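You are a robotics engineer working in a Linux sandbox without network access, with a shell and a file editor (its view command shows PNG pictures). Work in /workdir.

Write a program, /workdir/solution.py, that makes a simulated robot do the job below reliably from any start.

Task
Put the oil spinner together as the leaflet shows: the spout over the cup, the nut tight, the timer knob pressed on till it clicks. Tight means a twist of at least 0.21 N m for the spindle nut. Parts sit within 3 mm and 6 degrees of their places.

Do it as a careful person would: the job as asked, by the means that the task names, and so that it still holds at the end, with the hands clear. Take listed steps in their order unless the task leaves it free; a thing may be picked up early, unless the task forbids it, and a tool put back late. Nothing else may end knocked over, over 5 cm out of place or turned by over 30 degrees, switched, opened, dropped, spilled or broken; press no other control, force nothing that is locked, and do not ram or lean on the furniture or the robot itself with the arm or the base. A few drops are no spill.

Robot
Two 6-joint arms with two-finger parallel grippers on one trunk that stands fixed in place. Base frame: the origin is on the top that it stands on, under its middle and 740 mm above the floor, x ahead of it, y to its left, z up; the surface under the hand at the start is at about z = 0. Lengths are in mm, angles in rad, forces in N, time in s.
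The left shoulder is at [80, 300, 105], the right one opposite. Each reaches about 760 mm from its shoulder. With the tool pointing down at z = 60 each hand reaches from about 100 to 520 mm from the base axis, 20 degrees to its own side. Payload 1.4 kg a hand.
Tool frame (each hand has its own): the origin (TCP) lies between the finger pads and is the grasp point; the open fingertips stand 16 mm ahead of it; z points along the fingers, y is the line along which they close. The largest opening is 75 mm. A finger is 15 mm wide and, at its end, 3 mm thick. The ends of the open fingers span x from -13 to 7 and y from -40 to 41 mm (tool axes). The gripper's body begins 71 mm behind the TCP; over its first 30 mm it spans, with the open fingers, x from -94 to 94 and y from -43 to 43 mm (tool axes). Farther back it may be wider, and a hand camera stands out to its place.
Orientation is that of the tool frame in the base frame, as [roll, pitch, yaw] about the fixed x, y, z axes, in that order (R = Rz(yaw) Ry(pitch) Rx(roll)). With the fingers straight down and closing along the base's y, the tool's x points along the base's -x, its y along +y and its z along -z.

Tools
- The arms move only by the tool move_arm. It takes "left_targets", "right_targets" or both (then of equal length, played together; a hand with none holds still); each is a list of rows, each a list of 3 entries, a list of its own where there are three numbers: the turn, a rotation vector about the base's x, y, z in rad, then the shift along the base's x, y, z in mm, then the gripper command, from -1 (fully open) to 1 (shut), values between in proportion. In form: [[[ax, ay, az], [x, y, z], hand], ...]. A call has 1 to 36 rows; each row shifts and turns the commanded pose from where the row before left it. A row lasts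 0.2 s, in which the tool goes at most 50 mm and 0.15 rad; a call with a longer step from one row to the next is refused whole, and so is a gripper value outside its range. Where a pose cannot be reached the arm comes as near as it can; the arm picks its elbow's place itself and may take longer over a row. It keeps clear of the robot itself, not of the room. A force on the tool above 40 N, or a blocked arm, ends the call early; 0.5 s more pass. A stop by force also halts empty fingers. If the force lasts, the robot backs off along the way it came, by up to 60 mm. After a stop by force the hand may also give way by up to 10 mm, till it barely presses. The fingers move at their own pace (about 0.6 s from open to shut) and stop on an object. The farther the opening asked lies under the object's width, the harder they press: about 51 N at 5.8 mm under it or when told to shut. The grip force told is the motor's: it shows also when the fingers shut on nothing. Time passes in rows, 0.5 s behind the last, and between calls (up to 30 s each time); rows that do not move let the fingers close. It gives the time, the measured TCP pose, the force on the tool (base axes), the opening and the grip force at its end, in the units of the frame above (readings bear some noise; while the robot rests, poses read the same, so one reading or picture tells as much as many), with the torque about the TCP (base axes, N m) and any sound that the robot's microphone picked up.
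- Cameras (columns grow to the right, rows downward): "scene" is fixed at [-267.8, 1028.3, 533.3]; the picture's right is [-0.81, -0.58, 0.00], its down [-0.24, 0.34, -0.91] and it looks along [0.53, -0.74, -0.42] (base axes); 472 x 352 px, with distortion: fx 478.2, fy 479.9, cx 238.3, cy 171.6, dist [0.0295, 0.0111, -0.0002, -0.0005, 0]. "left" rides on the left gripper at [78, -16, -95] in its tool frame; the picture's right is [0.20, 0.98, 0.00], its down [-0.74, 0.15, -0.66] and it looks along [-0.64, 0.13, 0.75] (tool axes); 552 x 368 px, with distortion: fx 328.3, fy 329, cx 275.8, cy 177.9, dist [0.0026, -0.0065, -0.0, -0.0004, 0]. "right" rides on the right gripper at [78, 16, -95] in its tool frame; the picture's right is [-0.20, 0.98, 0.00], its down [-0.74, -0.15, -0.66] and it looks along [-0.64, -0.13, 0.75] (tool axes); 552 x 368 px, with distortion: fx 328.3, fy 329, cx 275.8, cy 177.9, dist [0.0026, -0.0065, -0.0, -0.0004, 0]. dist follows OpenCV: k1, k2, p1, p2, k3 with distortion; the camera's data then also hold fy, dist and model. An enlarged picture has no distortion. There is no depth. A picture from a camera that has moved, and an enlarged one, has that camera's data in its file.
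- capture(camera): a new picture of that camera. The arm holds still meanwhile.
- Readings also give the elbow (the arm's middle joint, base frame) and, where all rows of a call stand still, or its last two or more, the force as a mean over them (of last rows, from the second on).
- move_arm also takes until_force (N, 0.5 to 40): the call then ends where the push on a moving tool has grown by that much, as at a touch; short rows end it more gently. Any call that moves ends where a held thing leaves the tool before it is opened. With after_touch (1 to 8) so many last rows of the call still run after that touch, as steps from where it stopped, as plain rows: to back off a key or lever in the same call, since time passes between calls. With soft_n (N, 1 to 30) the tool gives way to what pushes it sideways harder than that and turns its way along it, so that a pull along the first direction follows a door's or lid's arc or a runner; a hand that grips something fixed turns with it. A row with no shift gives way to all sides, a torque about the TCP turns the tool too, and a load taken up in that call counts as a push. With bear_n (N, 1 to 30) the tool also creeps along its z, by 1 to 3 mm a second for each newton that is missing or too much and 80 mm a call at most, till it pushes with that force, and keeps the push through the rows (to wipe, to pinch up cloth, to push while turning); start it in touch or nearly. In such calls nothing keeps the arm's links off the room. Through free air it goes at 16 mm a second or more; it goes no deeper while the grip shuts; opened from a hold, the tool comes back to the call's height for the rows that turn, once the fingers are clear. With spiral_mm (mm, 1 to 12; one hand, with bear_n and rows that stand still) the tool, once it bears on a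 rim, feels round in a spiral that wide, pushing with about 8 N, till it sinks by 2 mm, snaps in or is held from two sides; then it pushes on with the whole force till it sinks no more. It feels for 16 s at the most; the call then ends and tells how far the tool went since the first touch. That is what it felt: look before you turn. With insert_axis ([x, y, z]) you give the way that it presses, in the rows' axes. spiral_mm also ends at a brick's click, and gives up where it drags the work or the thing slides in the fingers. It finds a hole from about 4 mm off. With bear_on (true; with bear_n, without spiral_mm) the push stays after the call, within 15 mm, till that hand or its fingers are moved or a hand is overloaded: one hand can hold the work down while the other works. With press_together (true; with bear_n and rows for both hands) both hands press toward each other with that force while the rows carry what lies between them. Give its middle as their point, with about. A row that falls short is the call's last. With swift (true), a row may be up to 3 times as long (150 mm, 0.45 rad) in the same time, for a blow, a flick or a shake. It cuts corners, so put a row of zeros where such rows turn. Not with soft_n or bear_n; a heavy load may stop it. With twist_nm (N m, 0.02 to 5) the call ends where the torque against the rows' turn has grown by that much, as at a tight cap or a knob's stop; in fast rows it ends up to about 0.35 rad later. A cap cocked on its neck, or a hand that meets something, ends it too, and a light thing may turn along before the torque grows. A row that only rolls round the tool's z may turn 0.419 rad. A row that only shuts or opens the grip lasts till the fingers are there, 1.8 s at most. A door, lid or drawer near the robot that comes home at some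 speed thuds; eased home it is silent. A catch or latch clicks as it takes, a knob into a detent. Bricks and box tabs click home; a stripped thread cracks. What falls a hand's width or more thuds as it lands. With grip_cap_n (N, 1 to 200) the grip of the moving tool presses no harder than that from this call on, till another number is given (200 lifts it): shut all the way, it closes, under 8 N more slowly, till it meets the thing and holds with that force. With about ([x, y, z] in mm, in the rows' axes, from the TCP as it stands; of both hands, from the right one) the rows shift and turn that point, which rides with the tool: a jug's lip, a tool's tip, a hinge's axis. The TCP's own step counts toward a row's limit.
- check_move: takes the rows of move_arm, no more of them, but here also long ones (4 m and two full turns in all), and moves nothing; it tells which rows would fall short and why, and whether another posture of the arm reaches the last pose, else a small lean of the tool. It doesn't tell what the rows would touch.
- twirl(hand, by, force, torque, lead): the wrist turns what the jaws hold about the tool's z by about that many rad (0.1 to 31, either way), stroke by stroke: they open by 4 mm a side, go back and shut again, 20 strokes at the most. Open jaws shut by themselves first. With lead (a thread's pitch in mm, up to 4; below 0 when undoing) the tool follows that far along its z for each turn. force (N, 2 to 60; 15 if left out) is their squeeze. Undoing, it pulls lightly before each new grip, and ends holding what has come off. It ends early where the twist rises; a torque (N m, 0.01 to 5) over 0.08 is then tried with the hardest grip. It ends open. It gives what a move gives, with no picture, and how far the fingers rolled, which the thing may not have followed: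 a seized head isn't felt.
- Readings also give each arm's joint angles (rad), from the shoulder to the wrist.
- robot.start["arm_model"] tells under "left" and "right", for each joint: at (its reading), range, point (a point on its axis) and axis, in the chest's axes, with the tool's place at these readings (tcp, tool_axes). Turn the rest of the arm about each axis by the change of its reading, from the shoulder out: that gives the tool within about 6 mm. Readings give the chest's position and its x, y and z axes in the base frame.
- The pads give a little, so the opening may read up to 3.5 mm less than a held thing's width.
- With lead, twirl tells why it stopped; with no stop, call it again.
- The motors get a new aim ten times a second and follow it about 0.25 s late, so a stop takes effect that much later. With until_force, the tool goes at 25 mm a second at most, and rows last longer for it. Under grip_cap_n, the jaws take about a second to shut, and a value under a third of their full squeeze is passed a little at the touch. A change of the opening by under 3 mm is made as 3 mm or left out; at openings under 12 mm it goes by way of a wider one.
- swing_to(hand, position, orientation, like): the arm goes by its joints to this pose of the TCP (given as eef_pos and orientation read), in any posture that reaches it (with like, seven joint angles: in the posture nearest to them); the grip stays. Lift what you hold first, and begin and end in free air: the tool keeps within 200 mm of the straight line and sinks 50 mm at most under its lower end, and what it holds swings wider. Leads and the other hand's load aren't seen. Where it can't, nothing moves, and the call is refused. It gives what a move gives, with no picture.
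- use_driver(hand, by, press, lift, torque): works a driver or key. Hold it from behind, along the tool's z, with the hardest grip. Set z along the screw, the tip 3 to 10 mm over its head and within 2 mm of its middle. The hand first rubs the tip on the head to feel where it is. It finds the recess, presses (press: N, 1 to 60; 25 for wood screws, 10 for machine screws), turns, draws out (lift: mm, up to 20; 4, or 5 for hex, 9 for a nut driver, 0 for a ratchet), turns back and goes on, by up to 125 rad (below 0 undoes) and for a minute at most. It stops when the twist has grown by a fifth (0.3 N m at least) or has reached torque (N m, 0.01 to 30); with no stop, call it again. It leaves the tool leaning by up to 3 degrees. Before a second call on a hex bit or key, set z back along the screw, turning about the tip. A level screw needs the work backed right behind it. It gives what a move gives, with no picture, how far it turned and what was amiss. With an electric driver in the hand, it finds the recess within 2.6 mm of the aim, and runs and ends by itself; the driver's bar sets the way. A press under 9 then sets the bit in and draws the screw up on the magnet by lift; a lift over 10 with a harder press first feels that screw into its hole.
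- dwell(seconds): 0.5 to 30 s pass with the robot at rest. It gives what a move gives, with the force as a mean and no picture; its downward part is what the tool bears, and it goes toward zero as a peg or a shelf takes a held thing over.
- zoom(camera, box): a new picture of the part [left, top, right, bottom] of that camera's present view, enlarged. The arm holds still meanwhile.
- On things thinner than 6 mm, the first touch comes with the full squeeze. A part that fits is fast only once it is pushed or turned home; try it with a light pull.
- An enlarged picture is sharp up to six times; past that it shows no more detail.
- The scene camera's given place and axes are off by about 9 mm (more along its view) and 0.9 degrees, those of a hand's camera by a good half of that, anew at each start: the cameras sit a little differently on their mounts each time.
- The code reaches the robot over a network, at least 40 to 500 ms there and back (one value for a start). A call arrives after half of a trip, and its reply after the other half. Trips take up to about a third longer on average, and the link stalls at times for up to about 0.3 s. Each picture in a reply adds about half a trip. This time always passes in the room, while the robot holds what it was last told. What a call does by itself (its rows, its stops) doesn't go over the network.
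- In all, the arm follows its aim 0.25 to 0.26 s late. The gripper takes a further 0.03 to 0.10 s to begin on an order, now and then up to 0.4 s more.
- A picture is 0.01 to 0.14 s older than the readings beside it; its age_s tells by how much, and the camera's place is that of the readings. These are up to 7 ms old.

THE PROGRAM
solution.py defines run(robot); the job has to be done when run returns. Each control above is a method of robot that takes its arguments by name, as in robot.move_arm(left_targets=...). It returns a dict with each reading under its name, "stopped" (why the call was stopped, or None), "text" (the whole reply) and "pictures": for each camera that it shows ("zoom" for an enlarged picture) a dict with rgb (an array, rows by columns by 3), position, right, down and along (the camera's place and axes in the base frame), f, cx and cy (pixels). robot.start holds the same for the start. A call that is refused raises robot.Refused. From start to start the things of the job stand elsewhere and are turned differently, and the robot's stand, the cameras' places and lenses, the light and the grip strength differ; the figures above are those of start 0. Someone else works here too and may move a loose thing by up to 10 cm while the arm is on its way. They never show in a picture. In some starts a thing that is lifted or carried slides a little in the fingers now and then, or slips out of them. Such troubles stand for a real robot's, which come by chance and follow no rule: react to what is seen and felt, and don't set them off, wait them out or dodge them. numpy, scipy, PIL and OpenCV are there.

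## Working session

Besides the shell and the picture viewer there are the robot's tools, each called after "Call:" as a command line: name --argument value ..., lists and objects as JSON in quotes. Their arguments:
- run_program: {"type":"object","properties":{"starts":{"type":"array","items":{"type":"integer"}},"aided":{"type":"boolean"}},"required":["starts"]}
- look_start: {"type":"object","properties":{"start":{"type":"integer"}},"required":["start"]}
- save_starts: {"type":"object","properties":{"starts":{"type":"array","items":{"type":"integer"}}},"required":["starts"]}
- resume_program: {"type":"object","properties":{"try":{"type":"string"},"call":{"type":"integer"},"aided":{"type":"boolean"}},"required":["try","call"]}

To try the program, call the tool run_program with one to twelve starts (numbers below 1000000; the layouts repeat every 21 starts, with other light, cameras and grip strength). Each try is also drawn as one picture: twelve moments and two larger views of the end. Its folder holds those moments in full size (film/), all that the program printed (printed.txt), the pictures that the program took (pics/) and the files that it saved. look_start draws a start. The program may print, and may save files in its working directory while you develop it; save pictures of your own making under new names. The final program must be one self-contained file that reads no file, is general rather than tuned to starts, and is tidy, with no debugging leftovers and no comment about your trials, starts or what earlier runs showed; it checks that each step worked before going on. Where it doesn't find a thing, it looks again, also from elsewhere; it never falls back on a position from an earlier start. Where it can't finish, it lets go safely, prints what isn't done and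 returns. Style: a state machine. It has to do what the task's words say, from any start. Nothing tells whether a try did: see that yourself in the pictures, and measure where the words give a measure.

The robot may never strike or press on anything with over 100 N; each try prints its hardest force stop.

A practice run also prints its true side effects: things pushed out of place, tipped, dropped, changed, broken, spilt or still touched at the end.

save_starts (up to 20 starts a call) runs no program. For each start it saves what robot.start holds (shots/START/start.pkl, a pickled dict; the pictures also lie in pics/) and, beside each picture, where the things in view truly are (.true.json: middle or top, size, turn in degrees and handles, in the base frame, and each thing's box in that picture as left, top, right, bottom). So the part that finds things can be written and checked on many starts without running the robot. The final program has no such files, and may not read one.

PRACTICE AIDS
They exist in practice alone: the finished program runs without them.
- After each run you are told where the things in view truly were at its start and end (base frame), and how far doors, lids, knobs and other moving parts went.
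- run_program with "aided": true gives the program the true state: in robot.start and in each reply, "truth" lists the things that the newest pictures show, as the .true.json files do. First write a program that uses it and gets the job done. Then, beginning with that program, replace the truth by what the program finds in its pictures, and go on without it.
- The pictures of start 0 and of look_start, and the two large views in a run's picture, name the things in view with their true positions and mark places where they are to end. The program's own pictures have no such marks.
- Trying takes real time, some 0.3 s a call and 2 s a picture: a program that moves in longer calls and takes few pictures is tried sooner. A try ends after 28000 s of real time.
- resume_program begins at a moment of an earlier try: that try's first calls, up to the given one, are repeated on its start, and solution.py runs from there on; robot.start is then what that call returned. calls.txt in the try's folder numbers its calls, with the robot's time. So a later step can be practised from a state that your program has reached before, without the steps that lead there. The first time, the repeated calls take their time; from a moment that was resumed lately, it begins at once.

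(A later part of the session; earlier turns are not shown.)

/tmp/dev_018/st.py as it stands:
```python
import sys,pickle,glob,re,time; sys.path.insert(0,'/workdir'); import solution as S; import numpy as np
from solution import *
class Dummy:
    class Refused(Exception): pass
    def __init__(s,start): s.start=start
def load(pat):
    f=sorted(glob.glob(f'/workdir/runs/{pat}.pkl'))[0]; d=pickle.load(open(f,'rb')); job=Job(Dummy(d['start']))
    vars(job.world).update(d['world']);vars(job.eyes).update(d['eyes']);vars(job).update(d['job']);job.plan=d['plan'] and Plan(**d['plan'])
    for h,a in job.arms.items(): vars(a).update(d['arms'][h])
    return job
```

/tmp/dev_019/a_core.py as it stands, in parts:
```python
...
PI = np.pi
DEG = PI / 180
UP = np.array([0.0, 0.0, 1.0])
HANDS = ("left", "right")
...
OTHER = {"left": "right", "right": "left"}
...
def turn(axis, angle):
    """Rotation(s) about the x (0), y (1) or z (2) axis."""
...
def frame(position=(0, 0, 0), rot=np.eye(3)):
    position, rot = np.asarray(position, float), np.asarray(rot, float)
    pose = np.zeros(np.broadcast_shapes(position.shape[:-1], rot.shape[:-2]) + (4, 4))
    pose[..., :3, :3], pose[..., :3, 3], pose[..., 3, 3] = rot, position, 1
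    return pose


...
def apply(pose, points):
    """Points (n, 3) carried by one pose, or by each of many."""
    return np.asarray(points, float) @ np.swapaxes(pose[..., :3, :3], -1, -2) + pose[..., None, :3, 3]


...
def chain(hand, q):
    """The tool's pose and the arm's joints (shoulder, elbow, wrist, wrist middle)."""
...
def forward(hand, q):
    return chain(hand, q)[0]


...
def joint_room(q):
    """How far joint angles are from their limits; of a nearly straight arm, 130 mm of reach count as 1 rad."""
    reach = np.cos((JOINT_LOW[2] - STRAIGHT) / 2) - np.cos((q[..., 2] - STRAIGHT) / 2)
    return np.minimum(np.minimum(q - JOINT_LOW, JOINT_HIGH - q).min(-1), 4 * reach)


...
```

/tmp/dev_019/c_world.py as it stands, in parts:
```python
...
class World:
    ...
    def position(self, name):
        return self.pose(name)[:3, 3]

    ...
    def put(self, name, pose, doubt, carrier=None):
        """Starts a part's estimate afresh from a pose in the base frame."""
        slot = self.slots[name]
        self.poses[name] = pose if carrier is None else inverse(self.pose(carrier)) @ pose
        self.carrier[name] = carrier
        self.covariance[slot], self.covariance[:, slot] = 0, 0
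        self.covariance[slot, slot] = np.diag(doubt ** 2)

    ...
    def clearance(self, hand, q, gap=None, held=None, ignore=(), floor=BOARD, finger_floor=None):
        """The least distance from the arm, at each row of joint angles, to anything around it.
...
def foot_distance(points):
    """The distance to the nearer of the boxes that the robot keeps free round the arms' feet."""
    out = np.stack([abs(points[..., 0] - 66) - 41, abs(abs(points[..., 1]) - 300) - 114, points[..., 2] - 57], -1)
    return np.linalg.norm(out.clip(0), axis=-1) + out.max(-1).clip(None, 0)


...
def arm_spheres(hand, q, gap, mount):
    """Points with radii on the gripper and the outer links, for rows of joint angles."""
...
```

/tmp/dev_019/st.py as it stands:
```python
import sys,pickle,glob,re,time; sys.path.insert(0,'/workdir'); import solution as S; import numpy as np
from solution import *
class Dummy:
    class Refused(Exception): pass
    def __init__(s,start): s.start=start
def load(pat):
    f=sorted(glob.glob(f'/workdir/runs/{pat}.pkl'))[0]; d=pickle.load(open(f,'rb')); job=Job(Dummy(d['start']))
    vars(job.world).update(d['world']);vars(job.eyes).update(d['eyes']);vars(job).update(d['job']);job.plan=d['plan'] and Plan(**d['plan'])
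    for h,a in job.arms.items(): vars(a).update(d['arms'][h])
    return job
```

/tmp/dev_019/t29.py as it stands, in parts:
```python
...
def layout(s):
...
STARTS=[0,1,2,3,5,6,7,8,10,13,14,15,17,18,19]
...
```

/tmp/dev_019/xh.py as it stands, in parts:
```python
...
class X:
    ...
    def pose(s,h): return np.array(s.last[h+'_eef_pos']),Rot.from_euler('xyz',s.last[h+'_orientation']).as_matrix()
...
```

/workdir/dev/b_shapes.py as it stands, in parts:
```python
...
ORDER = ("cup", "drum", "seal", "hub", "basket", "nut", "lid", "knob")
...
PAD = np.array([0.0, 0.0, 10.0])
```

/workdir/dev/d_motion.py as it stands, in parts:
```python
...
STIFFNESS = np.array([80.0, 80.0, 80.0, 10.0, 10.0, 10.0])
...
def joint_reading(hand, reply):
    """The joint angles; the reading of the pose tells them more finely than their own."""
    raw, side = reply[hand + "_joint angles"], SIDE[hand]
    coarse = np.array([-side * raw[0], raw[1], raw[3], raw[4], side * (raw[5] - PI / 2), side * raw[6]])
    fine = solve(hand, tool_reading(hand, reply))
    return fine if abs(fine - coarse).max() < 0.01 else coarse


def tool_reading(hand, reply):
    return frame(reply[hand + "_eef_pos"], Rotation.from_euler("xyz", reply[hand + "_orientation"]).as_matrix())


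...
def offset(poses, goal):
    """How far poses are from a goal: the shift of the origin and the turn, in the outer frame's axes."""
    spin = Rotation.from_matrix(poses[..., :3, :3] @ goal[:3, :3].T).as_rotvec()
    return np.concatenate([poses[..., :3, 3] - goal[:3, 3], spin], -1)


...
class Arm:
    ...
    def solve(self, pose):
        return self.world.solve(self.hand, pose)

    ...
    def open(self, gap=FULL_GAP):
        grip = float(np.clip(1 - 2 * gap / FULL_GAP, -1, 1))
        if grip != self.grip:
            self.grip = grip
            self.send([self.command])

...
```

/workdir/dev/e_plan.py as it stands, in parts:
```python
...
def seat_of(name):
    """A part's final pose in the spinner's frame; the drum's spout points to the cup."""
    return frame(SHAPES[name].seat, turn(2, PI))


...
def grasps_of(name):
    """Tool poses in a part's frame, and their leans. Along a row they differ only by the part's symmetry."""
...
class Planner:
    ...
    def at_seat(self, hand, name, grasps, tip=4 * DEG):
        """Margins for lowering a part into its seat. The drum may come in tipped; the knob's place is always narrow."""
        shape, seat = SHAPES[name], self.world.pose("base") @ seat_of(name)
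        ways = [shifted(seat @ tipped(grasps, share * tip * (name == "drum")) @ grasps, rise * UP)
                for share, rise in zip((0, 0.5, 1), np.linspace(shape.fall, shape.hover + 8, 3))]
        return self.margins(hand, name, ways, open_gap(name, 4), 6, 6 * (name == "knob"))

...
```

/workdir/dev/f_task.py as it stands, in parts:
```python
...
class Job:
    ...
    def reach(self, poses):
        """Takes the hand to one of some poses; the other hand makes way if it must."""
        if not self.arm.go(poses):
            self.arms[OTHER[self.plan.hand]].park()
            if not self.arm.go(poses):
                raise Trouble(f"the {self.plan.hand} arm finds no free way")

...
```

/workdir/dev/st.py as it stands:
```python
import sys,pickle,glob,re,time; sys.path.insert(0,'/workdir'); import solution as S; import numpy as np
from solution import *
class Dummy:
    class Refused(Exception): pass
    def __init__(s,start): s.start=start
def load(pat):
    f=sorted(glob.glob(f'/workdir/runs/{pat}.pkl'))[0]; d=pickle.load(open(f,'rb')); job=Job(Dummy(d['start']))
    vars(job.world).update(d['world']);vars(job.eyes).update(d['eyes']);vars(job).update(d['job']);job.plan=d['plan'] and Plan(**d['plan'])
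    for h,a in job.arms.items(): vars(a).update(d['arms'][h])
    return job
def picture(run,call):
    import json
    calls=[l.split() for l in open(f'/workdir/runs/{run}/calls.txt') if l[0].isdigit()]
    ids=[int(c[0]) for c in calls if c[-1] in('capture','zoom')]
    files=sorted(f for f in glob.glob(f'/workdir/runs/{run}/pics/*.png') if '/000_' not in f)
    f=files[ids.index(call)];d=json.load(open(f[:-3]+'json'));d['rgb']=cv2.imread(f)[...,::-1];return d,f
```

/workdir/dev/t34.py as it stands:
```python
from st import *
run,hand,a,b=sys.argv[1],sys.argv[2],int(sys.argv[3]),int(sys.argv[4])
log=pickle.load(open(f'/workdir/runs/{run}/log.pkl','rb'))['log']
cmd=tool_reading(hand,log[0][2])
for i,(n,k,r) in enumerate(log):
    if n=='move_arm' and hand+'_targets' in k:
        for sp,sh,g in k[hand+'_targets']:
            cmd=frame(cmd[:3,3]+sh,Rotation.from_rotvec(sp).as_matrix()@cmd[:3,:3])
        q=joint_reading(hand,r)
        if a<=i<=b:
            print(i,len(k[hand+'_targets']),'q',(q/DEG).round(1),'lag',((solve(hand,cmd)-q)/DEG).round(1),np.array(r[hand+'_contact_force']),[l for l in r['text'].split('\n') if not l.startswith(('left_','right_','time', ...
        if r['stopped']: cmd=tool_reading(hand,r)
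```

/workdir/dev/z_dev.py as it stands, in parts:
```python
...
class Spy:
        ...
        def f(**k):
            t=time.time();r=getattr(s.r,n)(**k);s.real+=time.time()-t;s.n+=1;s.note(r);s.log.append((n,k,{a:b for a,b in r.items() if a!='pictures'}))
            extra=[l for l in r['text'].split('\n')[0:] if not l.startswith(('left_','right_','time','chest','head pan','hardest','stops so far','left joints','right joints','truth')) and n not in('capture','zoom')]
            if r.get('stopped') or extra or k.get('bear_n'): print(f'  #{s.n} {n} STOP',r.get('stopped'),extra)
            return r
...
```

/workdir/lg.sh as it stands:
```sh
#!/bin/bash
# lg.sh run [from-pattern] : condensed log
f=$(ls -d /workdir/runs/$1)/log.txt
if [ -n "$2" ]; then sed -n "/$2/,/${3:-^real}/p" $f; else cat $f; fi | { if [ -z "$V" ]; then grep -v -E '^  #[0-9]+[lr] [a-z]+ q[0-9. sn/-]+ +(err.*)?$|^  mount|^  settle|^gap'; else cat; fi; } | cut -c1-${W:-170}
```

```bash
cd /workdir; V=1 W=170 ./lg.sh 020_start17 "== fetch knob #641" "== finish" | grep -v -E "^  settle|^gap|^  mount|^doubt" | grep -v -E "^  #[0-9]+[lr] (cup|seal|nut|lid|hub|basket|spout|drum|base|knob) " | head -90; cd dev; python3 t34.py 020_start17 left 738 752
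```

```text
== fetch knob #641 t1212 left lean 55 m7 rest None
== carry knob #651 t1227
== enter knob #662 t1240
align [-1.3  0.8  0.3 -1.4 -1.8 -1.5] 0.6 ['base', 'knob']
align [ 0.  -1.6 -1.5  0.1 -1.3  3.8] 0.5 ['base', 'knob']
align [ 0.5 -0.2 -0.   0.2 -1.4  3.2] 0.5 ['base', 'knob']
descend -0.5 [ 0.2  2.   5.5  0.7 -1.2  3.2] F[-3.4  4.8  6.2] T[8. 5. 0.]
entered [-0.   2.2 -3.   0.9 -1.   4.2]
align [ 0.3 -0.1  1.5  0.3 -0.9  3.6] 0.4 ['base', 'knob']
descend -0.5 [ 0.1  2.2  5.9  0.8 -0.6  3.6] F[-3.5  5.   7.4] T[15.  8.  1.]
entered [-0.   2.1 -3.1  0.8 -0.5  4.5]
align [ 0.1 -0.2 -1.5 -1.1 -0.2  3.5] 0.4 ['base', 'knob']
descend -0.5 [-0.1  1.4  5.8 -0.6 -0.1  3.6] F[-3.7  4.3  6.1] T[7. 2. 4.]
entered [ 0.1  2.  -2.6 -0.4 -0.   3.4]
align [-0.4  0.5  0.8 -0.7  0.4  3.1] 0.4 ['base', 'knob']
descend -0.5 [-0.3  2.1  6.2  0.1  0.4  3.2] F[-3.9  4.6  6.2] T[ 7.  7. -1.]
entered [-0.4  2.  -2.7  0.1  0.5  3.3]
align [ 0.  -0.6 -0.2  0.5 -0.1  4.3] 0.4 ['base', 'knob']
descend -0.5 [-0.3  1.9  6.5  1.  -0.   4.1] F[-2.7  4.2  7.6] T[11.  8. -2.]
entered [-0.7  2.  -1.8  1.1  0.1  4.2]
align [ 1.   0.3 -0.8 -0.1 -0.   3. ] 0.5 ['base', 'knob']
align [ 0.3  0.1 -0.2  0.5 -0.1  3.9] 0.5 ['knob']
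descend -0.5 [ 0.6  1.7  1.6  0.9 -0.1  3.9] F[-0.3  0.   1.5] T[ 3. -3. -2.]
entered [ 0.4  1.7 -7.5  0.8 -0.1  3.5]
== press knob #743 t1309
push 8 [ 2.6  2.2 -3.8  0.2 -0.8  2.7] F[-1.6  1.   8.7] T[ 3. -4.  3.]
push 12 [ 3.8  0.6 -7.2 -0.6 -1.4  2.7] F[-1.6 -0.6 11.1] T[-9. -3.  3.]
push 16 [ 5.3  1.  -8.6 -0.7 -1.6  2.3] F[-0.1 -1.  15.9] T[-7. -8.  0.]
  #747 move_arm STOP None ["left hand out of reach, approached as far as the arm can: row 2 (row 2: the arm would meet the robot's body; short by 11.0 mm and 0.052 rad)",
knob: the left arm stopped: out of reach
== recover knob #747 t1314
== carry knob #748 t1317
  #749 move_arm STOP None ['heard: pop']
== enter knob #759 t1328
align [-0.3  0.5  1.   0.5 -0.  -1.1] 2.3 ['base', 'knob']
align [-0.   0.  -0.1 -0.3 -0.1 -2.3] 0.9 ['knob']
descend -0.5 [-1.1  2.4  4.7  0.3  0.2 -2.2] F[-0.4  0.4  2.8] T[8. 0. 2.]
entered [-1.2  2.9 -4.   0.4  0.1 -2.3]
== press knob #776 t1344
push 8 [ 0.5  3.   2.9  0.3 -0.4 -2.6] F[-0.8  0.3  8.8] T[ 2. -4. -2.]
push 12 [ 1.6  1.6 -0.1 -0.4 -0.9 -2.7] F[-0.4 -1.5 10.6] T[-2. -9.  3.]
push 16 [ 2.4  1.3 -1.6 -0.1 -1.3 -2.8] F[-0.9 -1.6 14.8] T[ 1. -9. -3.]
push 20 [ 3.3  0.4 -3.5 -0.4 -1.5 -2.9] F[-0.3 -2.1 16.9] T[ -2. -11.   1.]
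push 24 [ 4.3 -0.2 -5.  -0.6 -1.7 -3.1] F[ 0.2 -3.3 19.6] T[ -4. -14.  -8.]
push 28 [ 5.1 -0.2 -6.  -0.6 -2.2 -3.2] F[ 0.5 -3.8 24. ] T[ -2. -17.  -6.]
push 32 [ 6.3  0.  -7.1 -0.6 -2.6 -3.3] F[ 2.2 -4.8 24.5] T[ -7. -17. -10.]
  #784 move_arm STOP stopped in row 3 (left hand): the arm was blocked; the commanded pose is now the measured one ["left hand out of reach, approached as far as the arm 
knob: the left arm stopped: stopped in row 3 (left hand): the arm was blocked; the commanded pose is now the measured one
== recover knob #784 t1355
  #785 move_arm STOP None ["left hand out of reach, approached as far as the arm can: row 3 (row 3: the arm would meet the robot's body; short by 12.0 mm and 0.052 rad)"]
knob: the left arm stopped: out of reach
== recover knob #785 t1356
  #786 move_arm STOP None ["left hand out of reach, approached as far as the arm can: row 1 (row 1: the arm would meet the robot's body; short by 35.0 mm and 0.14 rad)"]
knob: the left arm stopped: out of reach
== recover knob #786 t1357
  #787 move_arm STOP None ["left hand out of reach, approached as far as the arm can: row 1 (row 1: the arm would meet the robot's body; short by 37.0 mm and 0.14 rad)"]
knob: the left arm stopped: out of reach
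== recover knob #787 t1358
  #788 move_arm STOP None ["left hand out of reach, approached as far as the arm can: row 1 (row 1: the arm would meet the robot's body; short by 36.0 mm and 0.14 rad)"]
knob: the left arm stopped: out of reach
== recover knob #788 t1359
  #789 move_arm STOP None ["left hand out of reach, approached as far as the arm can: row 1 (row 1: the arm would meet the robot's body; short by 36.0 mm and 0.14 rad)"]
knob: the left arm stopped: out of reach
== recover knob #789 t1359
== set_down knob #790 t1361
touch 6 lag 0.7 [ 2.3  0.9  4.4 -0.3 -1.   1.2] F[-0.2  1.3  1.3] T[-1.  2. -2.]
touch 9 lag 0.6 [ 3.9  0.3  1.3 -0.3 -1.2  1.1] F[-0.4 -1.1 -0.2] T[ 2. -3.  1.]
touch 12 lag 2.2 [ 4.7  0.7 -0.1 -0.5 -1.3  1. ] F[ 0.4 -0.9  2.4] T[0. 6. 0.]
touch 15 lag 4.5 [ 4.8 -0.1 -0.7 -0.7 -1.5  1.1] F[-1.8 -2.8  6.7] T[ 2.  2. -1.]
touch 18 lag 7.4 [ 4.7 -1.  -0.8 -1.  -1.7  1.2] F[-1.7 -4.   8.9] T[3. 5. 0.]
== choose knob #807 t1398
anchor [ 0.  -0.   0.  -0.  -0.1 -0. ]
== fetch knob #811 t1404 left lean 40 m6 rest None
== carry knob #822 t1417
== enter knob #834 t1438
align [-4.2  2.4 14.9  0.3  3.  14.7] 2.9 ['base']
  #849 move_arm STOP stopped in row 7 (left hand): the force on the tool passed its limit at 43 N (the readings are from after the stop); the commanded pose is now the me
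knob: the left arm stopped: stopped in row 7 (left hand): the force on the tool passed its limit at 43 N (the readings are from after the stop); the commanded pose is now
== finish knob #849 t1454
738 2 q [-94.5 -32.2 146.6  18.4  38.1  31.6] lag [-0.3 -0.2 -2.9  3.5  1.6  2.1] [-0.1 -0.1 -0.6] []
741 6 q [-94.5 -31.2 149.2  14.7  38.1  31.7] lag [-0.2 -0.2 -1.7  3.2  1.   1.6] [-0.3  0.   1.5] []
744 3 q [-94.4 -30.6 149.4  14.5  37.   31.4] lag [-0.4  0.6  0.1 11.1 -1.4  1.8] [-1.6  1.   8.7] []
745 3 q [-94.3 -30.1 149.4  15.   36.7  31.5] lag [-0.4  0.9  1.3 13.6 -2.3  1.5] [-1.6 -0.6 11.1] []
746 3 q [-94.5 -30.1 149.6  15.   36.5  31.6] lag [-0.2  1.5  2.2 16.6 -3.4  1.4] [-0.1 -1.  15.9] []
747 3 q [-94.6 -29.9 149.7  14.7  36.3  31.5] lag [-0.1  2.   3.2 19.9 -4.4  1.4] [ 1.6 -1.9 16. ] ["left hand out of reach, approached as far as the arm can: row 2 (row 2: the arm would meet the robot's body; short by 11.0 mm and 0.052 rad)", 'heard: snap']
748 10 q [-94.1 -29.6 146.7  18.9  36.7  31.9] lag [-0.8 -2.4 -6.4  7.   0.5  1.2] [  7.1  -6.9 -15.3] []
749 8 q [-101.2  -40.9  130.5   24.9   39.2   33.1] lag [-0.7 -0.5 -4.2  7.5  0.8  2.4] [ 0.7 -0.9 -1.9] ['heard: pop']
750 8 q [-95.8 -32.7 133.1  32.8  40.9  34.4] lag [ 0.4  0.3 -2.1  7.   0.4  2.2] [ 0.2 -1.1 -0.5] []
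```

```bash
cd /workdir; for s in 3 5 14 8 2 18 ; do echo "--- $s $(grep '== fetch knob' runs/020_start$s/log.txt | tail -1)"; grep -E "^push|snap" runs/020_start$s/log.txt | cut -c1-100| tail -4; done; cd dev; cat > t41.py <<'E'
from st import *
run,hand,a,b=sys.argv[1],sys.argv[2],int(sys.argv[3]),int(sys.argv[4])
log=pickle.load(open(f'/workdir/runs/{run}/log.pkl','rb'))['log']
cmd=tool_reading(hand,log[0][2])
for i,(n,k,r) in enumerate(log):
    if n=='swing_to' and k['hand']==hand: cmd=frame(k['position'],Rotation.from_euler('xyz',k['orientation']).as_matrix())
    if n=='move_arm' and hand+'_targets' in k:
        for sp,sh,g in k[hand+'_targets']:
            cmd=frame(cmd[:3,3]+sh,Rotation.from_rotvec(sp).as_matrix()@cmd[:3,:3])
        q=joint_reading(hand,r);T=tool_reading(hand,r)
        if a<=i<=b:
            o=offset(cmd,T)
            print(i,'q',(q/DEG).round(0),'lag',((solve(hand,cmd)-q)/DEG).round(0),'cmd',cmd[:3,3].round(0),'d',np.linalg.norm(o[:3]).round(0),(np.linalg.norm(o[3:])/DEG).round(0),np.array(r[hand+'_contact_force']),r['stopped'],re.findall('heard.*|out of reach',r['text']))
        if r['stopped']: cmd=tool_reading(hand,r)
E
python3 t41.py 020_start7 right 582 584;python3 t41.py 020_start7 right 603 604;python3 t41.py 020_start7 right 627 628; python3 t41.py 020_start17 left 744 747; python3 t41.py 020_start17 left 777 784
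```

```text
--- 3 == fetch knob #599 t1203 right lean -15 m8 rest None
push 8 [ 2.6 -1.  -1.7 -0.   0.2  0.8] F[-0.7 -0.9  8.5] T[2. 2. 0.]
push 12 [ 3.  -1.3 -2.3  0.   0.2  0.8] F[ 0.1  0.8 12.8] T[-3. -1.  0.]
  #630 move_arm STOP None ['heard: snap']
push 16 [ 3.5 -1.5 -3.6  0.1 -0.1  0.7] F[ 0.5 -1.4 15.9] T[14. -3.  4.]
--- 5 == fetch knob #543 t1006 right lean -35 m10 rest None
push 8 [ 1.  -1.9 -6.8  0.3  0.9 -4. ] F[0.5 1.  8.4] T[ 0. -1.  1.]
push 12 [ 0.7 -2.4 -8.6  0.   0.9 -4.1] F[ 1.5  1.3 14. ] T[ 1.  3. -1.]
  #589 move_arm STOP None ['heard: snap']
push 16 [  0.1  -3.3 -10.3  -0.3   1.   -4. ] F[-0.5  0.7 15.2] T[  6. -11.  -5.]
--- 14 == fetch knob #552 t1107 right lean -35 m6 rest None
push 16 [ 2.  -2.5 -6.7  0.6 -0.4 -3.4] F[ 1.4  0.5 17.2] T[-9. -7.  1.]
push 20 [ 2.  -2.8 -7.7  0.4 -0.5 -3.4] F[-0.9  0.9 19.9] T[-4. -5. -1.]
  #581 move_arm STOP None ['heard: snap']
push 24 [ 1.9 -2.7 -9.4  0.3 -0.4 -3.3] F[-1.7 -0.1 23.7] T[  2. -13.   3.]
--- 8 == fetch knob #544 t1133 left lean -40 m8 rest None
push 8 [ 3.8 -0.9 -3.4  0.2  0.5 -1.4] F[-0.4  0.7  9.4] T[ 2.  2. -2.]
push 12 [ 3.5 -0.6 -4.4  0.1  0.4 -1.3] F[-1.1  0.  12.5] T[4. 2. 0.]
  #749 move_arm STOP None ['heard: snap']
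push 16 [ 4.  -0.9 -6.2  0.2  0.1 -1. ] F[-2.4  0.7 16.3] T[-1. -8. -2.]
--- 2 == fetch knob #418 t771 left lean -25 m12 rest None
push 12 [ 3.2  2.5 -4.4  0.1 -0.2  1.2] F[-0.2 -0.9 12.3] T[2. 1. 5.]
push 16 [ 3.4  2.3 -5.   0.1 -0.2  1.3] F[-0.4 -0.7 16.1] T[2. 1. 1.]
  #449 move_arm STOP None ['heard: snap']
push 20 [ 3.8  2.1 -5.9  0.1 -0.4  1.5] F[-0.3 -2.1 20.7] T[12. -4.  2.]
--- 18 == fetch knob #613 t1038 left lean -30 m11 rest None
push 12 [ 3.3  0.6 -5.5 -0.7 -0.7 -1.1] F[-0.3 -1.  13.1] T[6. 0. 1.]
push 16 [ 4.1  1.  -6.1 -0.7 -0.8 -1.1] F[-1.2  1.4 16.1] T[ 2. -5. -2.]
  #655 move_arm STOP None ['heard: snap']
push 20 [ 4.1  1.2 -7.5 -0.9 -1.  -1.1] F[ 1.  -0.9 19.8] T[10.  9.  5.]
582 q [ 89. -21. 147.   6. -29. -26.] lag [ 0.  2.  2.  9.  3. -1.] cmd [118. -41.  29.] d 61.0 13.0 [1.5 3.  8.8] None []
583 q [ 89. -21. 147.   6. -30. -27.] lag [ 0.  3.  3. 12.  4. -1.] cmd [115. -61.  13.] d 85.0 18.0 [ 1.8  2.7 11.4] None []
584 q [ 89. -21. 147.   6. -30. -28.] lag [ 0.  3.  5. 16.  6.  1.] cmd [111. -82.  -0.] d 114.0 25.0 [-1.5 -0.1  0.5] stopped in row 3 (right hand): the arm was blocked; the commanded pose is now the measured one []
603 q [ 82. -26. 152.  -0. -13. -12.] lag [-0.  2.  2. 10.  2. -2.] cmd [117. -42.  25.] d 63.0 13.0 [0.6 0.6 9.7] None []
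604 q [ 82. -25. 152.  -0. -13. -12.] lag [-0.  2.  3. 14.  3. -2.] cmd [112. -66.   7.] d 90.0 19.0 [ 1.5 -1.2  9.9] None ['out of reach']
627 q [ 87. -25. 152.  -0. -24. -20.] lag [-0.  1.  2. 13.  3. -2.] cmd [116. -52.  23.] d 75.0 16.0 [3.9 6.8 4. ] None []
628 q [ 87. -24. 152.  -1. -24. -21.] lag [ 0.  2.  3. 17.  4. -1.] cmd [112. -74.   5.] d 104.0 22.0 [-0.5  1.3  0.8] stopped in row 3 (right hand): the arm was blocked; the commanded pose is now the measured one []
744 q [-94. -31. 149.  14.  37.  31.] lag [-1.  0.  3.  8. -0.  1.] cmd [119.  68.  53.] d 52.0 11.0 [-1.6  1.   8.7] None []
745 q [-94. -30. 149.  15.  37.  32.] lag [-1.  1.  4. 11. -1.  1.] cmd [118.  85.  38.] d 71.0 15.0 [-1.6 -0.6 11.1] None []
746 q [-95. -30. 150.  15.  36.  32.] lag [-1.  1.  5. 14. -2.  1.] cmd [116. 102.  25.] d 91.0 19.0 [-0.1 -1.  15.9] None []
747 q [-95. -30. 150.  15.  36.  32.] lag [-1.  2.  6. 17. -3.  1.] cmd [114. 121.  13.] d 113.0 24.0 [ 1.6 -1.9 16. ] None ['out of reach', 'heard: snap']
777 q [-94. -27. 142.  24.  37.  34.] lag [-0.  1.  3.  9. -2.  1.] cmd [116.  74.  60.] d 60.0 13.0 [-0.8  0.3  8.8] None []
778 q [-94. -26. 142.  24.  37.  34.] lag [-1.  1.  4. 12. -3.  1.] cmd [113.  90.  47.] d 78.0 17.0 [-0.4 -1.5 10.6] None []
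779 q [-94. -26. 142.  24.  36.  34.] lag [-1.  2.  5. 14. -4.  2.] cmd [110. 105.  36.] d 96.0 21.0 [-0.9 -1.6 14.8] None []
780 q [-94. -26. 142.  24.  36.  34.] lag [-1.  3.  6. 17. -5.  2.] cmd [108. 123.  25.] d 114.0 25.0 [-0.3 -2.1 16.9] None []
781 q [-94. -26. 143.  24.  36.  34.] lag [-1.  3.  7. 19. -7.  2.] cmd [105. 140.  17.] d 132.0 29.0 [ 0.2 -3.3 19.6] None []
782 q [-94. -26. 143.  24.  35.  34.] lag [-1.  4.  8. 22. -7.  2.] cmd [103. 157.   9.] d 150.0 33.0 [ 0.5 -3.8 24. ] None []
783 q [-94. -26. 143.  24.  35.  34.] lag [-1.  5.  9. 24. -8.  2.] cmd [101. 176.   4.] d 168.0 38.0 [ 2.2 -4.8 24.5] None []
784 q [-93. -26. 143.  22.  36.  34.] lag [ -2.   5.  10.  29. -11.   1.] cmd [ 99. 194.  -0.] d 193.0 44.0 [1.4 2.  3.3] stopped in row 3 (left hand): the arm was blocked; the commanded pose is now the measured one ['out of reach']
```

```bash
cd /workdir/dev; cat t29.py t33.py; cat > t42.py <<'E'
from st import *
def selfc(hand,q,mount,gap=30):
    q=np.atleast_2d(q)
    points, radii, n = arm_spheres(hand, q, gap, mount)
    shoulder, elbow = chain(hand, q)[1][:2]
    upper = np.stack([shoulder + share * (elbow - shoulder) for share in (0, 0.25, 0.5)], 1)
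    own = np.linalg.norm(points[:, :n:2, None] - upper[:, None], axis=-1).min(-1) - 54
    foot = (foot_distance(points[:, :n]) - radii[:n]).min(1)
    x,y,z=np.moveaxis(points,-1,0)
    pole = (np.hypot(x + np.maximum(z - 60, 0) * 0.15, y) - 55-radii).min(1)
    return (own - radii[:n:2]).min(1),foot,pole,(z-radii).min(1),joint_room(q)/DEG
for run,hand,ids in (('020_start7','right',(583,584,603,604,627,628)),('020_start17','left',(745,746,747,781,782,783,784))):
    L=pickle.load(open(f'/workdir/runs/{run}/log.pkl','rb'));log=L['log']
    cmd=tool_reading(hand,log[0][2])
    for i,(n,k,r) in enumerate(log):
        if n=='swing_to' and k['hand']==hand: cmd=frame(k['position'],Rotation.from_euler('xyz',k['orientation']).as_matrix())
        if n=='move_arm' and hand+'_targets' in k:
            for sp,sh,g in k[hand+'_targets']:
                cmd=frame(cmd[:3,3]+sh,Rotation.from_rotvec(sp).as_matrix()@cmd[:3,:3])
            if i in ids: q=solve(hand,cmd);print(i,(q/DEG).round(0),np.round(selfc(hand,q,L['mounts'][hand]),0).ravel(),r['stopped'] and 'BLOCK',re.findall('out of reach.*',r['text']))
            if r['stopped']: cmd=tool_reading(hand,r)
E
python3 t42.py; grep -n "JOINT_LOW\|JOINT_HIGH" a_core.py | head -4
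```

```text
import sys,json,glob,pickle; sys.path.insert(0,'/workdir/dev')
from st import *
def layout(s):
    job=Job(Dummy(pickle.load(open(f'/workdir/shots/{s}/start.pkl','rb')))); w=job.world; th={}
    for f in glob.glob(f'/workdir/shots/{s}/pics/*.true.json'):
        d=json.load(open(f))
        for t in (d if isinstance(d,list) else d.get('things',d.get('truth',[]))): th[t['name'].split()[-1]]=t
    for n in SHAPES:
        w.evidence[n]=2
        if n in th: w.put(n,truthpose(th[n]),np.zeros(6))
    for h in HANDS: w.joints[h]=home(h)
    return job
STARTS=[0,1,2,3,5,6,7,8,10,13,14,15,17,18,19]
if __name__=='__main__':
  for s in STARTS[int(sys.argv[1])::2]:
    j=layout(s);w=j.world;w.put('cup',w.pose('base')@seat_of('cup'),np.zeros(6),'base')
    p=j.plan=j.planner.plan('drum');j.part='drum';out=f'{s} {yaw_of(w.pose("base"))/DEG:.0f} {p.hand} lean {np.arctan2(-p.grasp[2,0],-p.grasp[2,2])/DEG:.0f} m{p.margin:.0f} rest {p.rest is not None}:'
    if p.rest is not None:
        w.put('drum',p.rest,np.zeros(6));p=j.plan=j.planner.plan('drum',True);out+=f' {p.hand} m{p.margin:.0f}'
    w.poses['drum']=inverse(p.grasp);w.carrier['drum']=p.hand;w.gap[p.hand]=2
    start=shifted(w.pose('base')@seat_of('drum'),31*UP)@p.grasp;other=OTHER[p.hand]
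    for a in range(-120,121,20):
        q=w.solve(p.hand,turned_about(start,w.position('base'),a*DEG))
        if joint_room(q)<.03 or w.clearance(p.hand,q[None])[0]<4: out+='   -   ';continue
        w.joints[p.hand]=q;t=w.pose('drum')[:3,1]
        v=next(j.eyes.viewpoints(other,j.spout_points(),(200,560),(5,75),apart=t,most_shared=.85,margin=26),None)
        if v is None: out+='   x   ';continue
        c=(w.forward(other,v[0])@w.mount(other))[:3,3];d=j.spout_points().mean(0)-c
        out+=f' {v[1].mean()*9.9:.0f}/{abs(d@t)/np.linalg.norm(d)*10:.0f}/{np.linalg.norm(d)/100:.0f}'+('*' if a==0 else ' ')
    print(out,flush=True)
from st import *
for pat in sys.argv[1:]:
    j=load(pat);w=j.world;name='knob';print(pat,w.position('base'),yaw_of(w.pose('base'))/DEG)
    leans=np.arange(-60,-9,5);H=np.arange(-100,-40,2)
    lean,heading=np.meshgrid(leans*DEG,H*DEG,indexing='ij')
    g=frame(13*UP,attitude(heading,lean))@frame(-PAD)
    seat=frame(apply(w.pose('base'),[SHAPES['knob'].seat])[0])
    for h in ['right']:
        print(h,'heading -100..-42: room | clearance | without leaflet | without drum')
        for i,l in enumerate(leans):
            qs=[w.solve(h,shifted(seat@g[i],r*UP)) for r in (0,17)]
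            room=np.min([joint_room(q) for q in qs],0)*100
            f=lambda ig:np.min([w.clearance(h,q,34,None,[name,OTHER[h]]+ig,BOARD,-3) for q in qs],0)
            cl=f([]);S.LEAFLET_X=900;c2=f([]);c3=f(['drum']);S.LEAFLET_X=535
            s=lambda v:''.join('.' if c<0 else '%x'%min(int(c),15) for c in v)
            print(f'{l:4d}',s(room),s(cl),s(c2),s(c3))
583 [ 90. -18. 151.  18. -25. -27.] [81. 21. -1. -5. 21.] None []
584 [ 90. -18. 152.  22. -24. -27.] [ 67.   3.  -2. -20.  20.] BLOCK []
603 [ 82. -24. 154.   9. -11. -14.] [76. 22. 29.  9. 18.] None []
604 [ 82. -23. 155.  14. -10. -14.] [ 60.   1.  33. -10.  17.] None ["out of reach, approached as far as the arm can: row 2 (row 2: the arm would meet the robot's body; short by 13.0 mm and 0.052 rad)"]
627 [ 87. -24. 154.  12. -21. -22.] [79. 21. 17.  6. 18.] None []
628 [ 87. -23. 155.  16. -20. -22.] [ 65.   1.  15. -13.  17.] BLOCK []
745 [-95. -29. 153.  26.  36.  32.] [62.  3. -1. 19. 19.] None []
746 [-95. -29. 154.  29.  34.  32.] [50. -8. -1.  5. 18.] None []
747 [-95. -28. 155.  32.  33.  32.] [39. -7.  0. -8. 17.] None ["out of reach, approached as far as the arm can: row 2 (row 2: the arm would meet the robot's body; short by 11.0 mm and 0.052 rad)"]
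781 [-95. -23. 149.  43.  29.  36.] [25.  3. -9. -5. 23.] None []
782 [-95. -22. 150.  46.  28.  36.] [ 16.   4.  -7. -13.  22.] None []
783 [-95. -21. 151.  48.  27.  36.] [  8.  -6.  -4. -19.  20.] None []
784 [-95. -21. 153.  51.  25.  36.] [  2. -14.   0. -23.  19.] BLOCK ["out of reach, approached as far as the arm can: row 2 (row 2: the arm would meet the robot's body; short by 4.0 mm and 0.017 rad)"]
97:JOINT_LOW = np.array([-2.5, -1.536, 0.42, -1.536, -1.35, -2.059])
98:JOINT_HIGH = np.array([2.5, 2.059, 3.0, 1.536, 1.35, 2.059])
154:    reach = np.cos((JOINT_LOW[2] - STRAIGHT) / 2) - np.cos((q[..., 2] - STRAIGHT) / 2)
155:    return np.minimum(np.minimum(q - JOINT_LOW, JOINT_HIGH - q).min(-1), 4 * reach)
```

```bash
cd /workdir/dev; sed -n 60,175p a_core.py; cat > t43.py <<'E'
from t29 import *
def cmd_for(w,hand,q,point,F):
    T=w.forward(hand,q[:,None]+1e-4*np.vstack([np.zeros(6),np.eye(6)]));z=apply(T,[point])[...,0,2]
    lead=-F/1000*(z[:,1:]-z[:,:1])/1e-4/STIFFNESS
    return q+lead*1.1+np.clip(lead,-0.02,0.02)
def own(w,hand,q,gap):
    points, radii, n = arm_spheres(hand, q, gap, w.mounts[hand])
    shoulder, elbow = chain(hand, q)[1][:2]
    upper = np.stack([shoulder + share * (elbow - shoulder) for share in (0, 0.25, 0.5)], 1)
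    o = (np.linalg.norm(points[:, :n:2, None] - upper[:, None], axis=-1).min(-1) - 54- radii[:n:2]).min(1)
    return np.minimum(o,(foot_distance(points[:, :n]) - radii[:n]).min(1))
rng=np.random.default_rng(0)
for s in STARTS:
    j=layout(s);w=j.world
    for n in ORDER: w.put(n,w.pose('base')@seat_of(n),np.zeros(6),'base')
    top=w.position('knob')+25*UP;out=f'{s:2d} {top[:2].round(0)}'
    g,leans=grasps_of('knob')
    for h in HANDS:
        m=j.planner.at_seat(h,'knob',g);q=w.solve(h,w.pose('knob')@g)
        ok=m>3
        if ok.any():
            Fs=np.arange(8,41,2);fm=np.sum([np.minimum(own(w,h,cmd_for(w,h,q[ok],PAD,F),30),100*joint_room(cmd_for(w,h,q[ok],PAD,F)))>0 for F in Fs],0)*2+6
            L=np.broadcast_to(leans[:,None],m.shape)[ok]/DEG
            k=np.argmax(m[ok]);k2=np.argmax(np.minimum(fm,30)+.3*m[ok])
            out+=f' | {h[0]} held: m{m[ok][k]:.0f} l{L[k]:.0f} F{fm[k]}; m{m[ok][k2]:.0f} l{L[k2]:.0f} F{fm[k2]}'
        N=6000;rot=turn(2,rng.uniform(-PI,PI,N))@turn(1,PI-rng.uniform(0,1.1,N))@turn(2,rng.uniform(-PI,PI,N))
        q=w.solve(h,frame(top,rot)@frame([0,0,-16]));q=q[joint_room(q)>.04]
        if len(q):
            c=w.clearance(h,q,0,None,['knob',OTHER[h]]);cm=cmd_for(w,h,q,[0,0,16],30);f=np.minimum(own(w,h,cm,0),100*joint_room(cm))
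            k=np.argmax(np.minimum(c,f));out+=f' tip: c{c[k]:.0f} f{f[k]:.0f} tilt{np.arccos(-w.forward(h,q[k])[2,2])/DEG:.0f} n{(np.minimum(c,f)>5).sum()}'
    print(out,flush=True)
E
OMP_NUM_THREADS=1 python3 t43.py
```

```text
    return np.concatenate([pose[..., :3, 3], Rotation.from_matrix(pose[..., :3, :3]).as_rotvec()], -1)


def shifted(pose, shift):
    return frame(pose[..., :3, 3] + shift, pose[..., :3, :3])


def turned_about(pose, point, angle):
    """The pose turned about the vertical through a point."""
    rot = turn(2, angle)
    return frame(point - rot @ point, rot) @ pose


def wrap(angle):
    return (angle + PI) % (2 * PI) - PI


def yaw_of(pose):
    return np.arctan2(pose[1, 0], pose[0, 0])


def tilt_of(pose):
    return np.arccos(np.clip(pose[..., 2, 2], -1, 1))


def spread(shift, angle):
    return np.concatenate([np.broadcast_to(shift, 3), np.broadcast_to(angle, 3) * DEG])


# ---------------------------------------------------------------- the arms

TOOL_DOWN = np.diag([-1.0, 1.0, -1.0])
UPPER_ARM = 264.0
FOREARM = np.array([245.0, 0.0, 60.0])
STRAIGHT = np.arctan2(FOREARM[2], FOREARM[0])
WRIST = 74.0
WRIST_TO_TCP = np.array([44.0, 0.0, 166.25])
JOINT_LOW = np.array([-2.5, -1.536, 0.42, -1.536, -1.35, -2.059])
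JOINT_HIGH = np.array([2.5, 2.059, 3.0, 1.536, 1.35, 2.059])
FULL_GAP = 75.0


def root(hand):
    return np.array([60.0, 300.0 * SIDE[hand], 105.0])


def attitude(heading, lean):
    """Tool axes with level jaws, the fingers leaning from the vertical towards the heading."""
    return turn(2, heading) @ turn(1, -np.asarray(lean)) @ TOOL_DOWN


def chain(hand, q):
    """The tool's pose and the arm's joints (shoulder, elbow, wrist, wrist middle)."""
    q = np.moveaxis(np.asarray(q, float), -1, 0)
    plane = turn(2, q[0])
    shoulder = root(hand) + 20 * plane[..., 0]
    elbow = shoulder + UPPER_ARM * (plane @ turn(1, q[1]))[..., 2]
    wrist = elbow + plane @ turn(1, q[1] + q[2] - PI / 2) @ FOREARM
    rot = plane @ turn(1, q[1] + q[2] + q[3] - PI)
    middle = wrist - WRIST * rot[..., 2]
    rot = rot @ turn(0, q[4]) @ turn(2, q[5]) @ TOOL_DOWN
    return frame(middle + rot @ WRIST_TO_TCP, rot), (shoulder, elbow, wrist, middle)


def forward(hand, q):
    return chain(hand, q)[0]


def solve(hand, pose):
    """Joint angles for tool pose(s), elbow up; a pose out of reach gives a stretched arm."""
    rot = pose[..., :3, :3]
    middle = pose[..., :3, 3] - rot @ WRIST_TO_TCP - root(hand)
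    swing = np.arctan2(middle[..., 1], middle[..., 0])
    m = turn(2, -swing) @ rot @ TOOL_DOWN
    pitch = np.arctan2(m[..., 0, 2], m[..., 2, 2])
    out = np.hypot(middle[..., 0], middle[..., 1]) - 20 + WRIST * np.sin(pitch)
    up = middle[..., 2] + WRIST * np.cos(pitch)
    span, fore = np.hypot(out, up), np.linalg.norm(FOREARM)
    corner = np.arccos(np.clip((UPPER_ARM ** 2 + span ** 2 - fore ** 2) / (2 * UPPER_ARM * span), -1, 1))
    lift = PI / 2 - np.arctan2(up, out) - corner
    slope = np.arctan2(up - UPPER_ARM * np.cos(lift), out - UPPER_ARM * np.sin(lift))
    bend = STRAIGHT - slope + PI / 2 - lift
    bend = np.where(span < UPPER_ARM + fore, bend, 0.0)
    return np.stack([swing, lift, bend, wrap(pitch + PI - lift - bend),
                     np.arcsin(np.clip(-m[..., 1, 2], -1, 1)), np.arctan2(m[..., 1, 0], m[..., 1, 1])], -1)


def home(hand):
    """The joint angles at which an arm waits."""
    return solve(hand, frame([230, 370 * SIDE[hand], 420], attitude(0.4 * SIDE[hand], 72 * DEG)))


def joint_room(q):
    """How far joint angles are from their limits; of a nearly straight arm, 130 mm of reach count as 1 rad."""
    reach = np.cos((JOINT_LOW[2] - STRAIGHT) / 2) - np.cos((q[..., 2] - STRAIGHT) / 2)
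    return np.minimum(np.minimum(q - JOINT_LOW, JOINT_HIGH - q).min(-1), 4 * reach)


def gravity_torques(hand, q, load):
    """Rough torques (N m) that the arm's weight and a load (kg, place in the tool) put on the joints."""
    tool, (shoulder, elbow, wrist, middle) = chain(hand, q)
    masses = [(1.4, (shoulder + elbow) / 2, 1), (1.0, (elbow + wrist) / 2, 2), (0.8, middle, 3),
              (0.7, apply(tool, [[-40, 0, -90]])[..., 0, :], 5), (load[0], apply(tool, [load[1]])[..., 0, :], 5)]
    plane = turn(2, q[..., 0])
    side_axis = (plane @ turn(1, q[..., 1:4].sum(-1) - PI))[..., 0]
    joints = [(shoulder, plane[..., 1]), (elbow, plane[..., 1]), (wrist, plane[..., 1]),
              (middle, side_axis), (middle, -tool[..., :3, 2])]
    torques = np.zeros(q.shape)
    for index, (point, axis) in enumerate(joints, 1):
        arm = sum(mass * (place - point) for mass, place, last in masses if last >= index)
        torques[..., index] = 0.00981 * (arm[..., 0] * axis[..., 1] - arm[..., 1] * axis[..., 0])
    return torques
 0 [428. 178.] | l held: m11 l-55 F40; m11 l-55 F40 tip: c14 f34 tilt28 n64 | r held: m6 l75 F40; m6 l75 F40 tip: c11 f21 tilt57 n11
 1 [336.  69.] | l held: m13 l-45 F40; m13 l-45 F40 tip: c15 f30 tilt15 n216 | r held: m16 l70 F26; m16 l70 F30 tip: c15 f32 tilt20 n608
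 2 [170. 157.] | l held: m16 l65 F12; m13 l-30 F40 tip: c15 f18 tilt19 n127 | r held: m13 l70 F30; m13 l70 F30 tip: c15 f26 tilt20 n174
 3 [175. -60.] | l held: m16 l70 F20; m8 l50 F40 tip: c15 f40 tilt17 n215 | r held: m12 l65 F12; m8 l-15 F40 tip: c15 f53 tilt19 n168
 5 [476.  47.] | l held: m5 l-30 F40; m5 l-30 F40 tip: c10 f42 tilt63 n5 | r held: m10 l-40 F40; m10 l-40 F40 tip: c13 f22 tilt36 n32
 6 [390.  49.] | l held: m13 l-40 F40; m13 l-40 F40 tip: c15 f25 tilt20 n204 | r held: m16 l70 F34; m16 l70 F34 tip: c15 f25 tilt21 n531
 7 [126.  20.] | l held: m7 l75 F10; m6 l-10 F40 tip: c15 f43 tilt22 n39 | r held: m13 l70 F10; m6 l-10 F40 tip: c13 f33 tilt30 n12
 8 [370.  57.] | l held: m12 l-55 F40; m12 l-55 F40 tip: c15 f36 tilt25 n194 | r held: m16 l70 F32; m16 l70 F32 tip: c15 f32 tilt21 n550
10 [ 412. -111.] | l held: m12 l70 F40; m12 l70 F40 tip: c14 f46 tilt56 n78 | r held: m6 l-45 F40; m6 l-45 F40 tip: c13 f37 tilt38 n30
13 [ 366. -150.] | l held: m6 l-55 F40; m6 l-55 F40 tip: c13 f15 tilt61 n9 | r held: m16 l70 F32; m16 l70 F32 tip: c15 f48 tilt20 n391
14 [ 460. -134.] | l held: m8 l75 F40; m8 l75 F40 tip: c11 f22 tilt54 n9 | r held: m10 l-40 F40; m10 l-40 F40 tip: c13 f29 tilt35 n55
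15 [445. 124.] | l held: m10 l-40 F40; m10 l-40 F40 tip: c13 f23 tilt33 n47 | r held: m10 l-55 F40; m10 l-55 F40 tip: c12 f50 tilt59 n18
17 [131.  29.] | l held: m16 l65 F6; m6 l40 F30 tip: c10 f42 tilt23 n8 | r held: m5 l75 F14; m5 l5 F40 tip: c14 f23 tilt18 n40
18 [215. -26.] | l held: m16 l70 F18; m16 l-35 F40 tip: c15 f46 tilt19 n380 | r held: m16 l70 F20; m16 l-35 F40 tip: c15 f48 tilt20 n290
19 [325.  59.] | l held: m13 l-50 F40; m13 l-50 F40 tip: c15 f32 tilt20 n236 | r held: m16 l70 F24; m16 l70 F30 tip: c15 f36 tilt20 n640
```

```bash
cd /workdir; V=1 W=150 ./lg.sh 020_start19 "== fetch knob #485" "== finish" | grep -v -E "^  settle|^  mount|^doubt" | grep -v -E "^  #[0-9]+[lr] (cup|seal|nut|lid|hub|basket|spout|drum|base) " | head -75; cd dev; python3 t34.py 020_start19 right 545 556;  python3 t34.py 020_start19 left 492 497
```

```text
== fetch knob #485 t999 left lean -35 m8 rest [311.3  46.4  59.9]
  #488l knob q0.78 s7 n71 7/9  err [ 2.8  2.  -1.7] tilt 3.0/0
  #490l knob q0.78 s5 n65 9/7  err [ 2.8  2.1 -1.8] tilt 2.7/0
  #492l knob q0.78 s2 n68 9/7  err [ 2.9  2.1 -1.8] tilt 2.6/0
gap 28.5 55.1
gap 28.5 55.0
  #495l knob q0.78 s1 n59 7/9  err [3.4 2.5 0.9] tilt 2.1/1
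== set_down knob #495 t1010
  #496 move_arm STOP stopped in row 7 (left hand): the held thing left the tool; the commanded pose is now the measured one ['stopped in row 7 (left h
knob: the left arm stopped: stopped in row 7 (left hand): the held thing left the tool; the commanded pose is now the measured one
== recover knob #496 t1014
gap 0.0 42.0
== choose knob #498 t1016
anchor [-0.1  0.1 -0.1 -0.   0.  -0. ]
  #501l knob q0.80 s6 n40 7/9  err [ 3.9  0.2 -2.9] tilt 5.0/0
  #501l NEW knob q0.77 s1 n40 7/8 [313.9 467.3   6.6] err [ 3.1  0.5 -2. ] tilt 4.4/0
  #503l knob q0.79 s1 n46 6/10  err [ 2.7  0.6 -1.5] tilt 3.5/0
  #506l knob q0.85 s4 n65 10/7  err [ 2.4  0.5 -1.3] tilt 2.0/0
== fetch knob #506 t1047 left lean -35 m8 rest [311.3  46.5  60. ]
  #510l knob q0.84 s2 n65 9/8  err [ 2.3  0.5 -0.7] tilt 1.5/0
  #512l knob q0.88 s5 n71 9/8  err [ 1.7  0.6 -0.2] tilt 1.2/0
  #514l knob q0.88 s1 n74 9/8  err [1.6 0.6 0. ] tilt 1.1/0
gap 28.2 54.8
gap 28.2 55.3
  #518l knob q0.78 s0 n56 8/8  err [2.4 0.7 1. ] tilt 2.5/1
== set_down knob #518 t1065
gap 28.2 54.6
  #522l knob q0.77 s0 n55 7/8  err [0.8 1.6 4. ] tilt 0.4/4
gap 28.2 55.3
  #524l knob q0.80 s1 n58 8/8  err [0.8 0.  0.5] tilt 0.6/4
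  #526l knob q0.80 s0 n56 7/9  err [ 0.7 -0.2 -0.2] tilt 0.9/4
  #527r knob q0.92 s6 n41 10/7  err [ 1.1  0.1 -0.1] tilt 3.9/4
  #529l knob q0.70 s1 n68 6/8  err [ 1.9  1.3 -1.5] tilt 0.3/0
  #530r knob q0.94 s2 n41 10/8  err [ 1.6  1.3 -0.2] tilt 0.4/0
gap 28.2 55.3
align [ 1.4 -2.5 -2.1 -0.1  0.4 -0.2] 0.1 ['base', 'knob']
  #532l knob q0.72 s0 n68 7/8  err [ 2.1  1.3 -0.9] tilt 0.9/1
  #533r knob q0.91 s1 n42 10/6  err [ 2.1  1.3 -0.8] tilt 1.0/1
gap 28.2 54.8
align [ 0.2 -0.9 -0.7  0.6  0.8 -0.1] 0.1 ['base', 'knob']
descend -2.5 [ 0.6 -0.7  1.7  0.7  0.6 -0.1] F[-0.5 -0.5  0.8] T[ 0.  2. -1.]
== choose knob #537 t1098
  #542r knob q0.91 s3 n61 9/9  err [ 2.2 -0.6 -0.4] tilt 1.4/0
== fetch knob #542 t1112 right lean -35 m7 rest None
  #545r knob q0.80 s7 n70 9/7  err [ 1.2  0.8 -1.7] tilt 0.4/0
  #548r knob q0.83 s3 n68 10/7  err [ 1.1  0.7 -1.3] tilt 0.4/0
  #551r knob q0.87 s3 n76 10/7  err [ 1.   0.7 -1.1] tilt 0.6/0
gap 28.8 54.8
gap 28.8 55.0
  #554r knob q0.75 s0 n69 8/7  err [ 1.5  1.  -1.2] tilt 0.8/0
== carry knob #554 t1127
  #555 move_arm STOP stopped in row 16 (right hand): the held thing left the tool; the commanded pose is now the measured one ['stopped in row 16 (rig
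knob: the right arm stopped: stopped in row 16 (right hand): the held thing left the tool; the commanded pose is now the measured one
== recover knob #555 t1132
gap 0.0 42.3
== choose knob #557 t1134
anchor [ 0.  -0.   0.1 -0.1  0.1 -0.2]
  #561r knob q0.14 s3 n38 1/2 REJ 
  #563r knob q0.11 s2 n34 1/2 REJ 
  #563r NEW knob q0.59 s4 n29 6/6 [334.3  11.9   0.4] err [ 0.8  3.4 -4.5] tilt 16.1/90
  #565r knob q0.56 s12 n41 6/6  err [ -3.5   9.5 -18.6] tilt 8.9/90
knob: no arm can bring it to its place
== recover knob #565 t1150
== choose knob #567 t1155
knob: no arm can bring it to its place
== recover knob #567 t1155
== choose knob #568 t1158
knob: no arm can bring it to its place
== recover knob #568 t1158
== choose knob #569 t1161
knob: no arm can bring it to its place
== recover knob #569 t1161
== choose knob #569 t1161
knob: no arm can bring it to its place
== recover knob #569 t1161
546 5 q [ 72.7  17.8 102.2  47.6 -32.7 107.5] lag [ 0.4  1.3  1.5 -2.  -1.5  0.2] [-0.3 -0.1  0.7] []
547 2 q [ 73.1  17.7 102.2  47.2 -31.2 108.5] lag [ 1.1 -0.   1.  -2.  -0.1 -0. ] [ 0.2  0.1 -0.9] []
549 4 q [ 71.7  18.8 103.9  44.  -32.3 110.2] lag [ 0.3  1.3  1.3 -2.  -2.  -0. ] [-1.5 -0.3 -0.4] []
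550 2 q [ 72.2  18.7 103.9  43.8 -32.4 110.5] lag [ 1.1  0.1  0.8 -2.3 -0.8  0. ] [ 0.6 -0.5 -0.8] []
552 2 q [ 72.2  18.8 103.8  43.7 -32.3 110.6] lag [ 1.1  0.   1.  -2.2 -0.9 -0.1] [0.6 0.6 0.2] []
553 7 q [ 71.9  16.4  97.3  52.4 -32.3 110.9] lag [ 0.8 -1.1  0.2 -0.8 -1.  -0.8] [ 0.4 -0.3 -1.4] []
555 36 q [ 61.5  14.2  94.4  60.5 -16.   47.7] lag [-14.5  -3.4  -4.8  12.5  23.1 -91.3] [-0.6 -0.7 -1.8] ['stopped in row 16 (right hand): the held thing left the tool; the commanded pose is now the measured one']
493 2 q [ 58.6  21.  114.6  58.  -28.4  59.6] lag [ 0.8 -1.5  2.8 -1.7 -1.5 -0.5] [ 0.  -0.4  1.1] []
494 7 q [ 58.7  17.8 109.8  66.9 -28.5  59.6] lag [ 1.  -3.7  1.  -0.2 -0.8 -1. ] [-0.4  0.2 -1.3] []
496 30 q [ 46.8  13.9 106.2  63.5 -22.6  47.7] lag [-46.7 -17.3 -15.8 -13.2  23.6 -51.1] [ 0.3  0.9 -0.9] ['stopped in row 7 (left hand): the held thing left the tool; the commanded pose is now the measured one']
497 1 q [ 46.8  13.8 106.3  63.5 -22.4  47.6] lag [-0.   0.  -0.1  0.  -0.2  0.1] [ 0.6 -0.6  0.1] []
```

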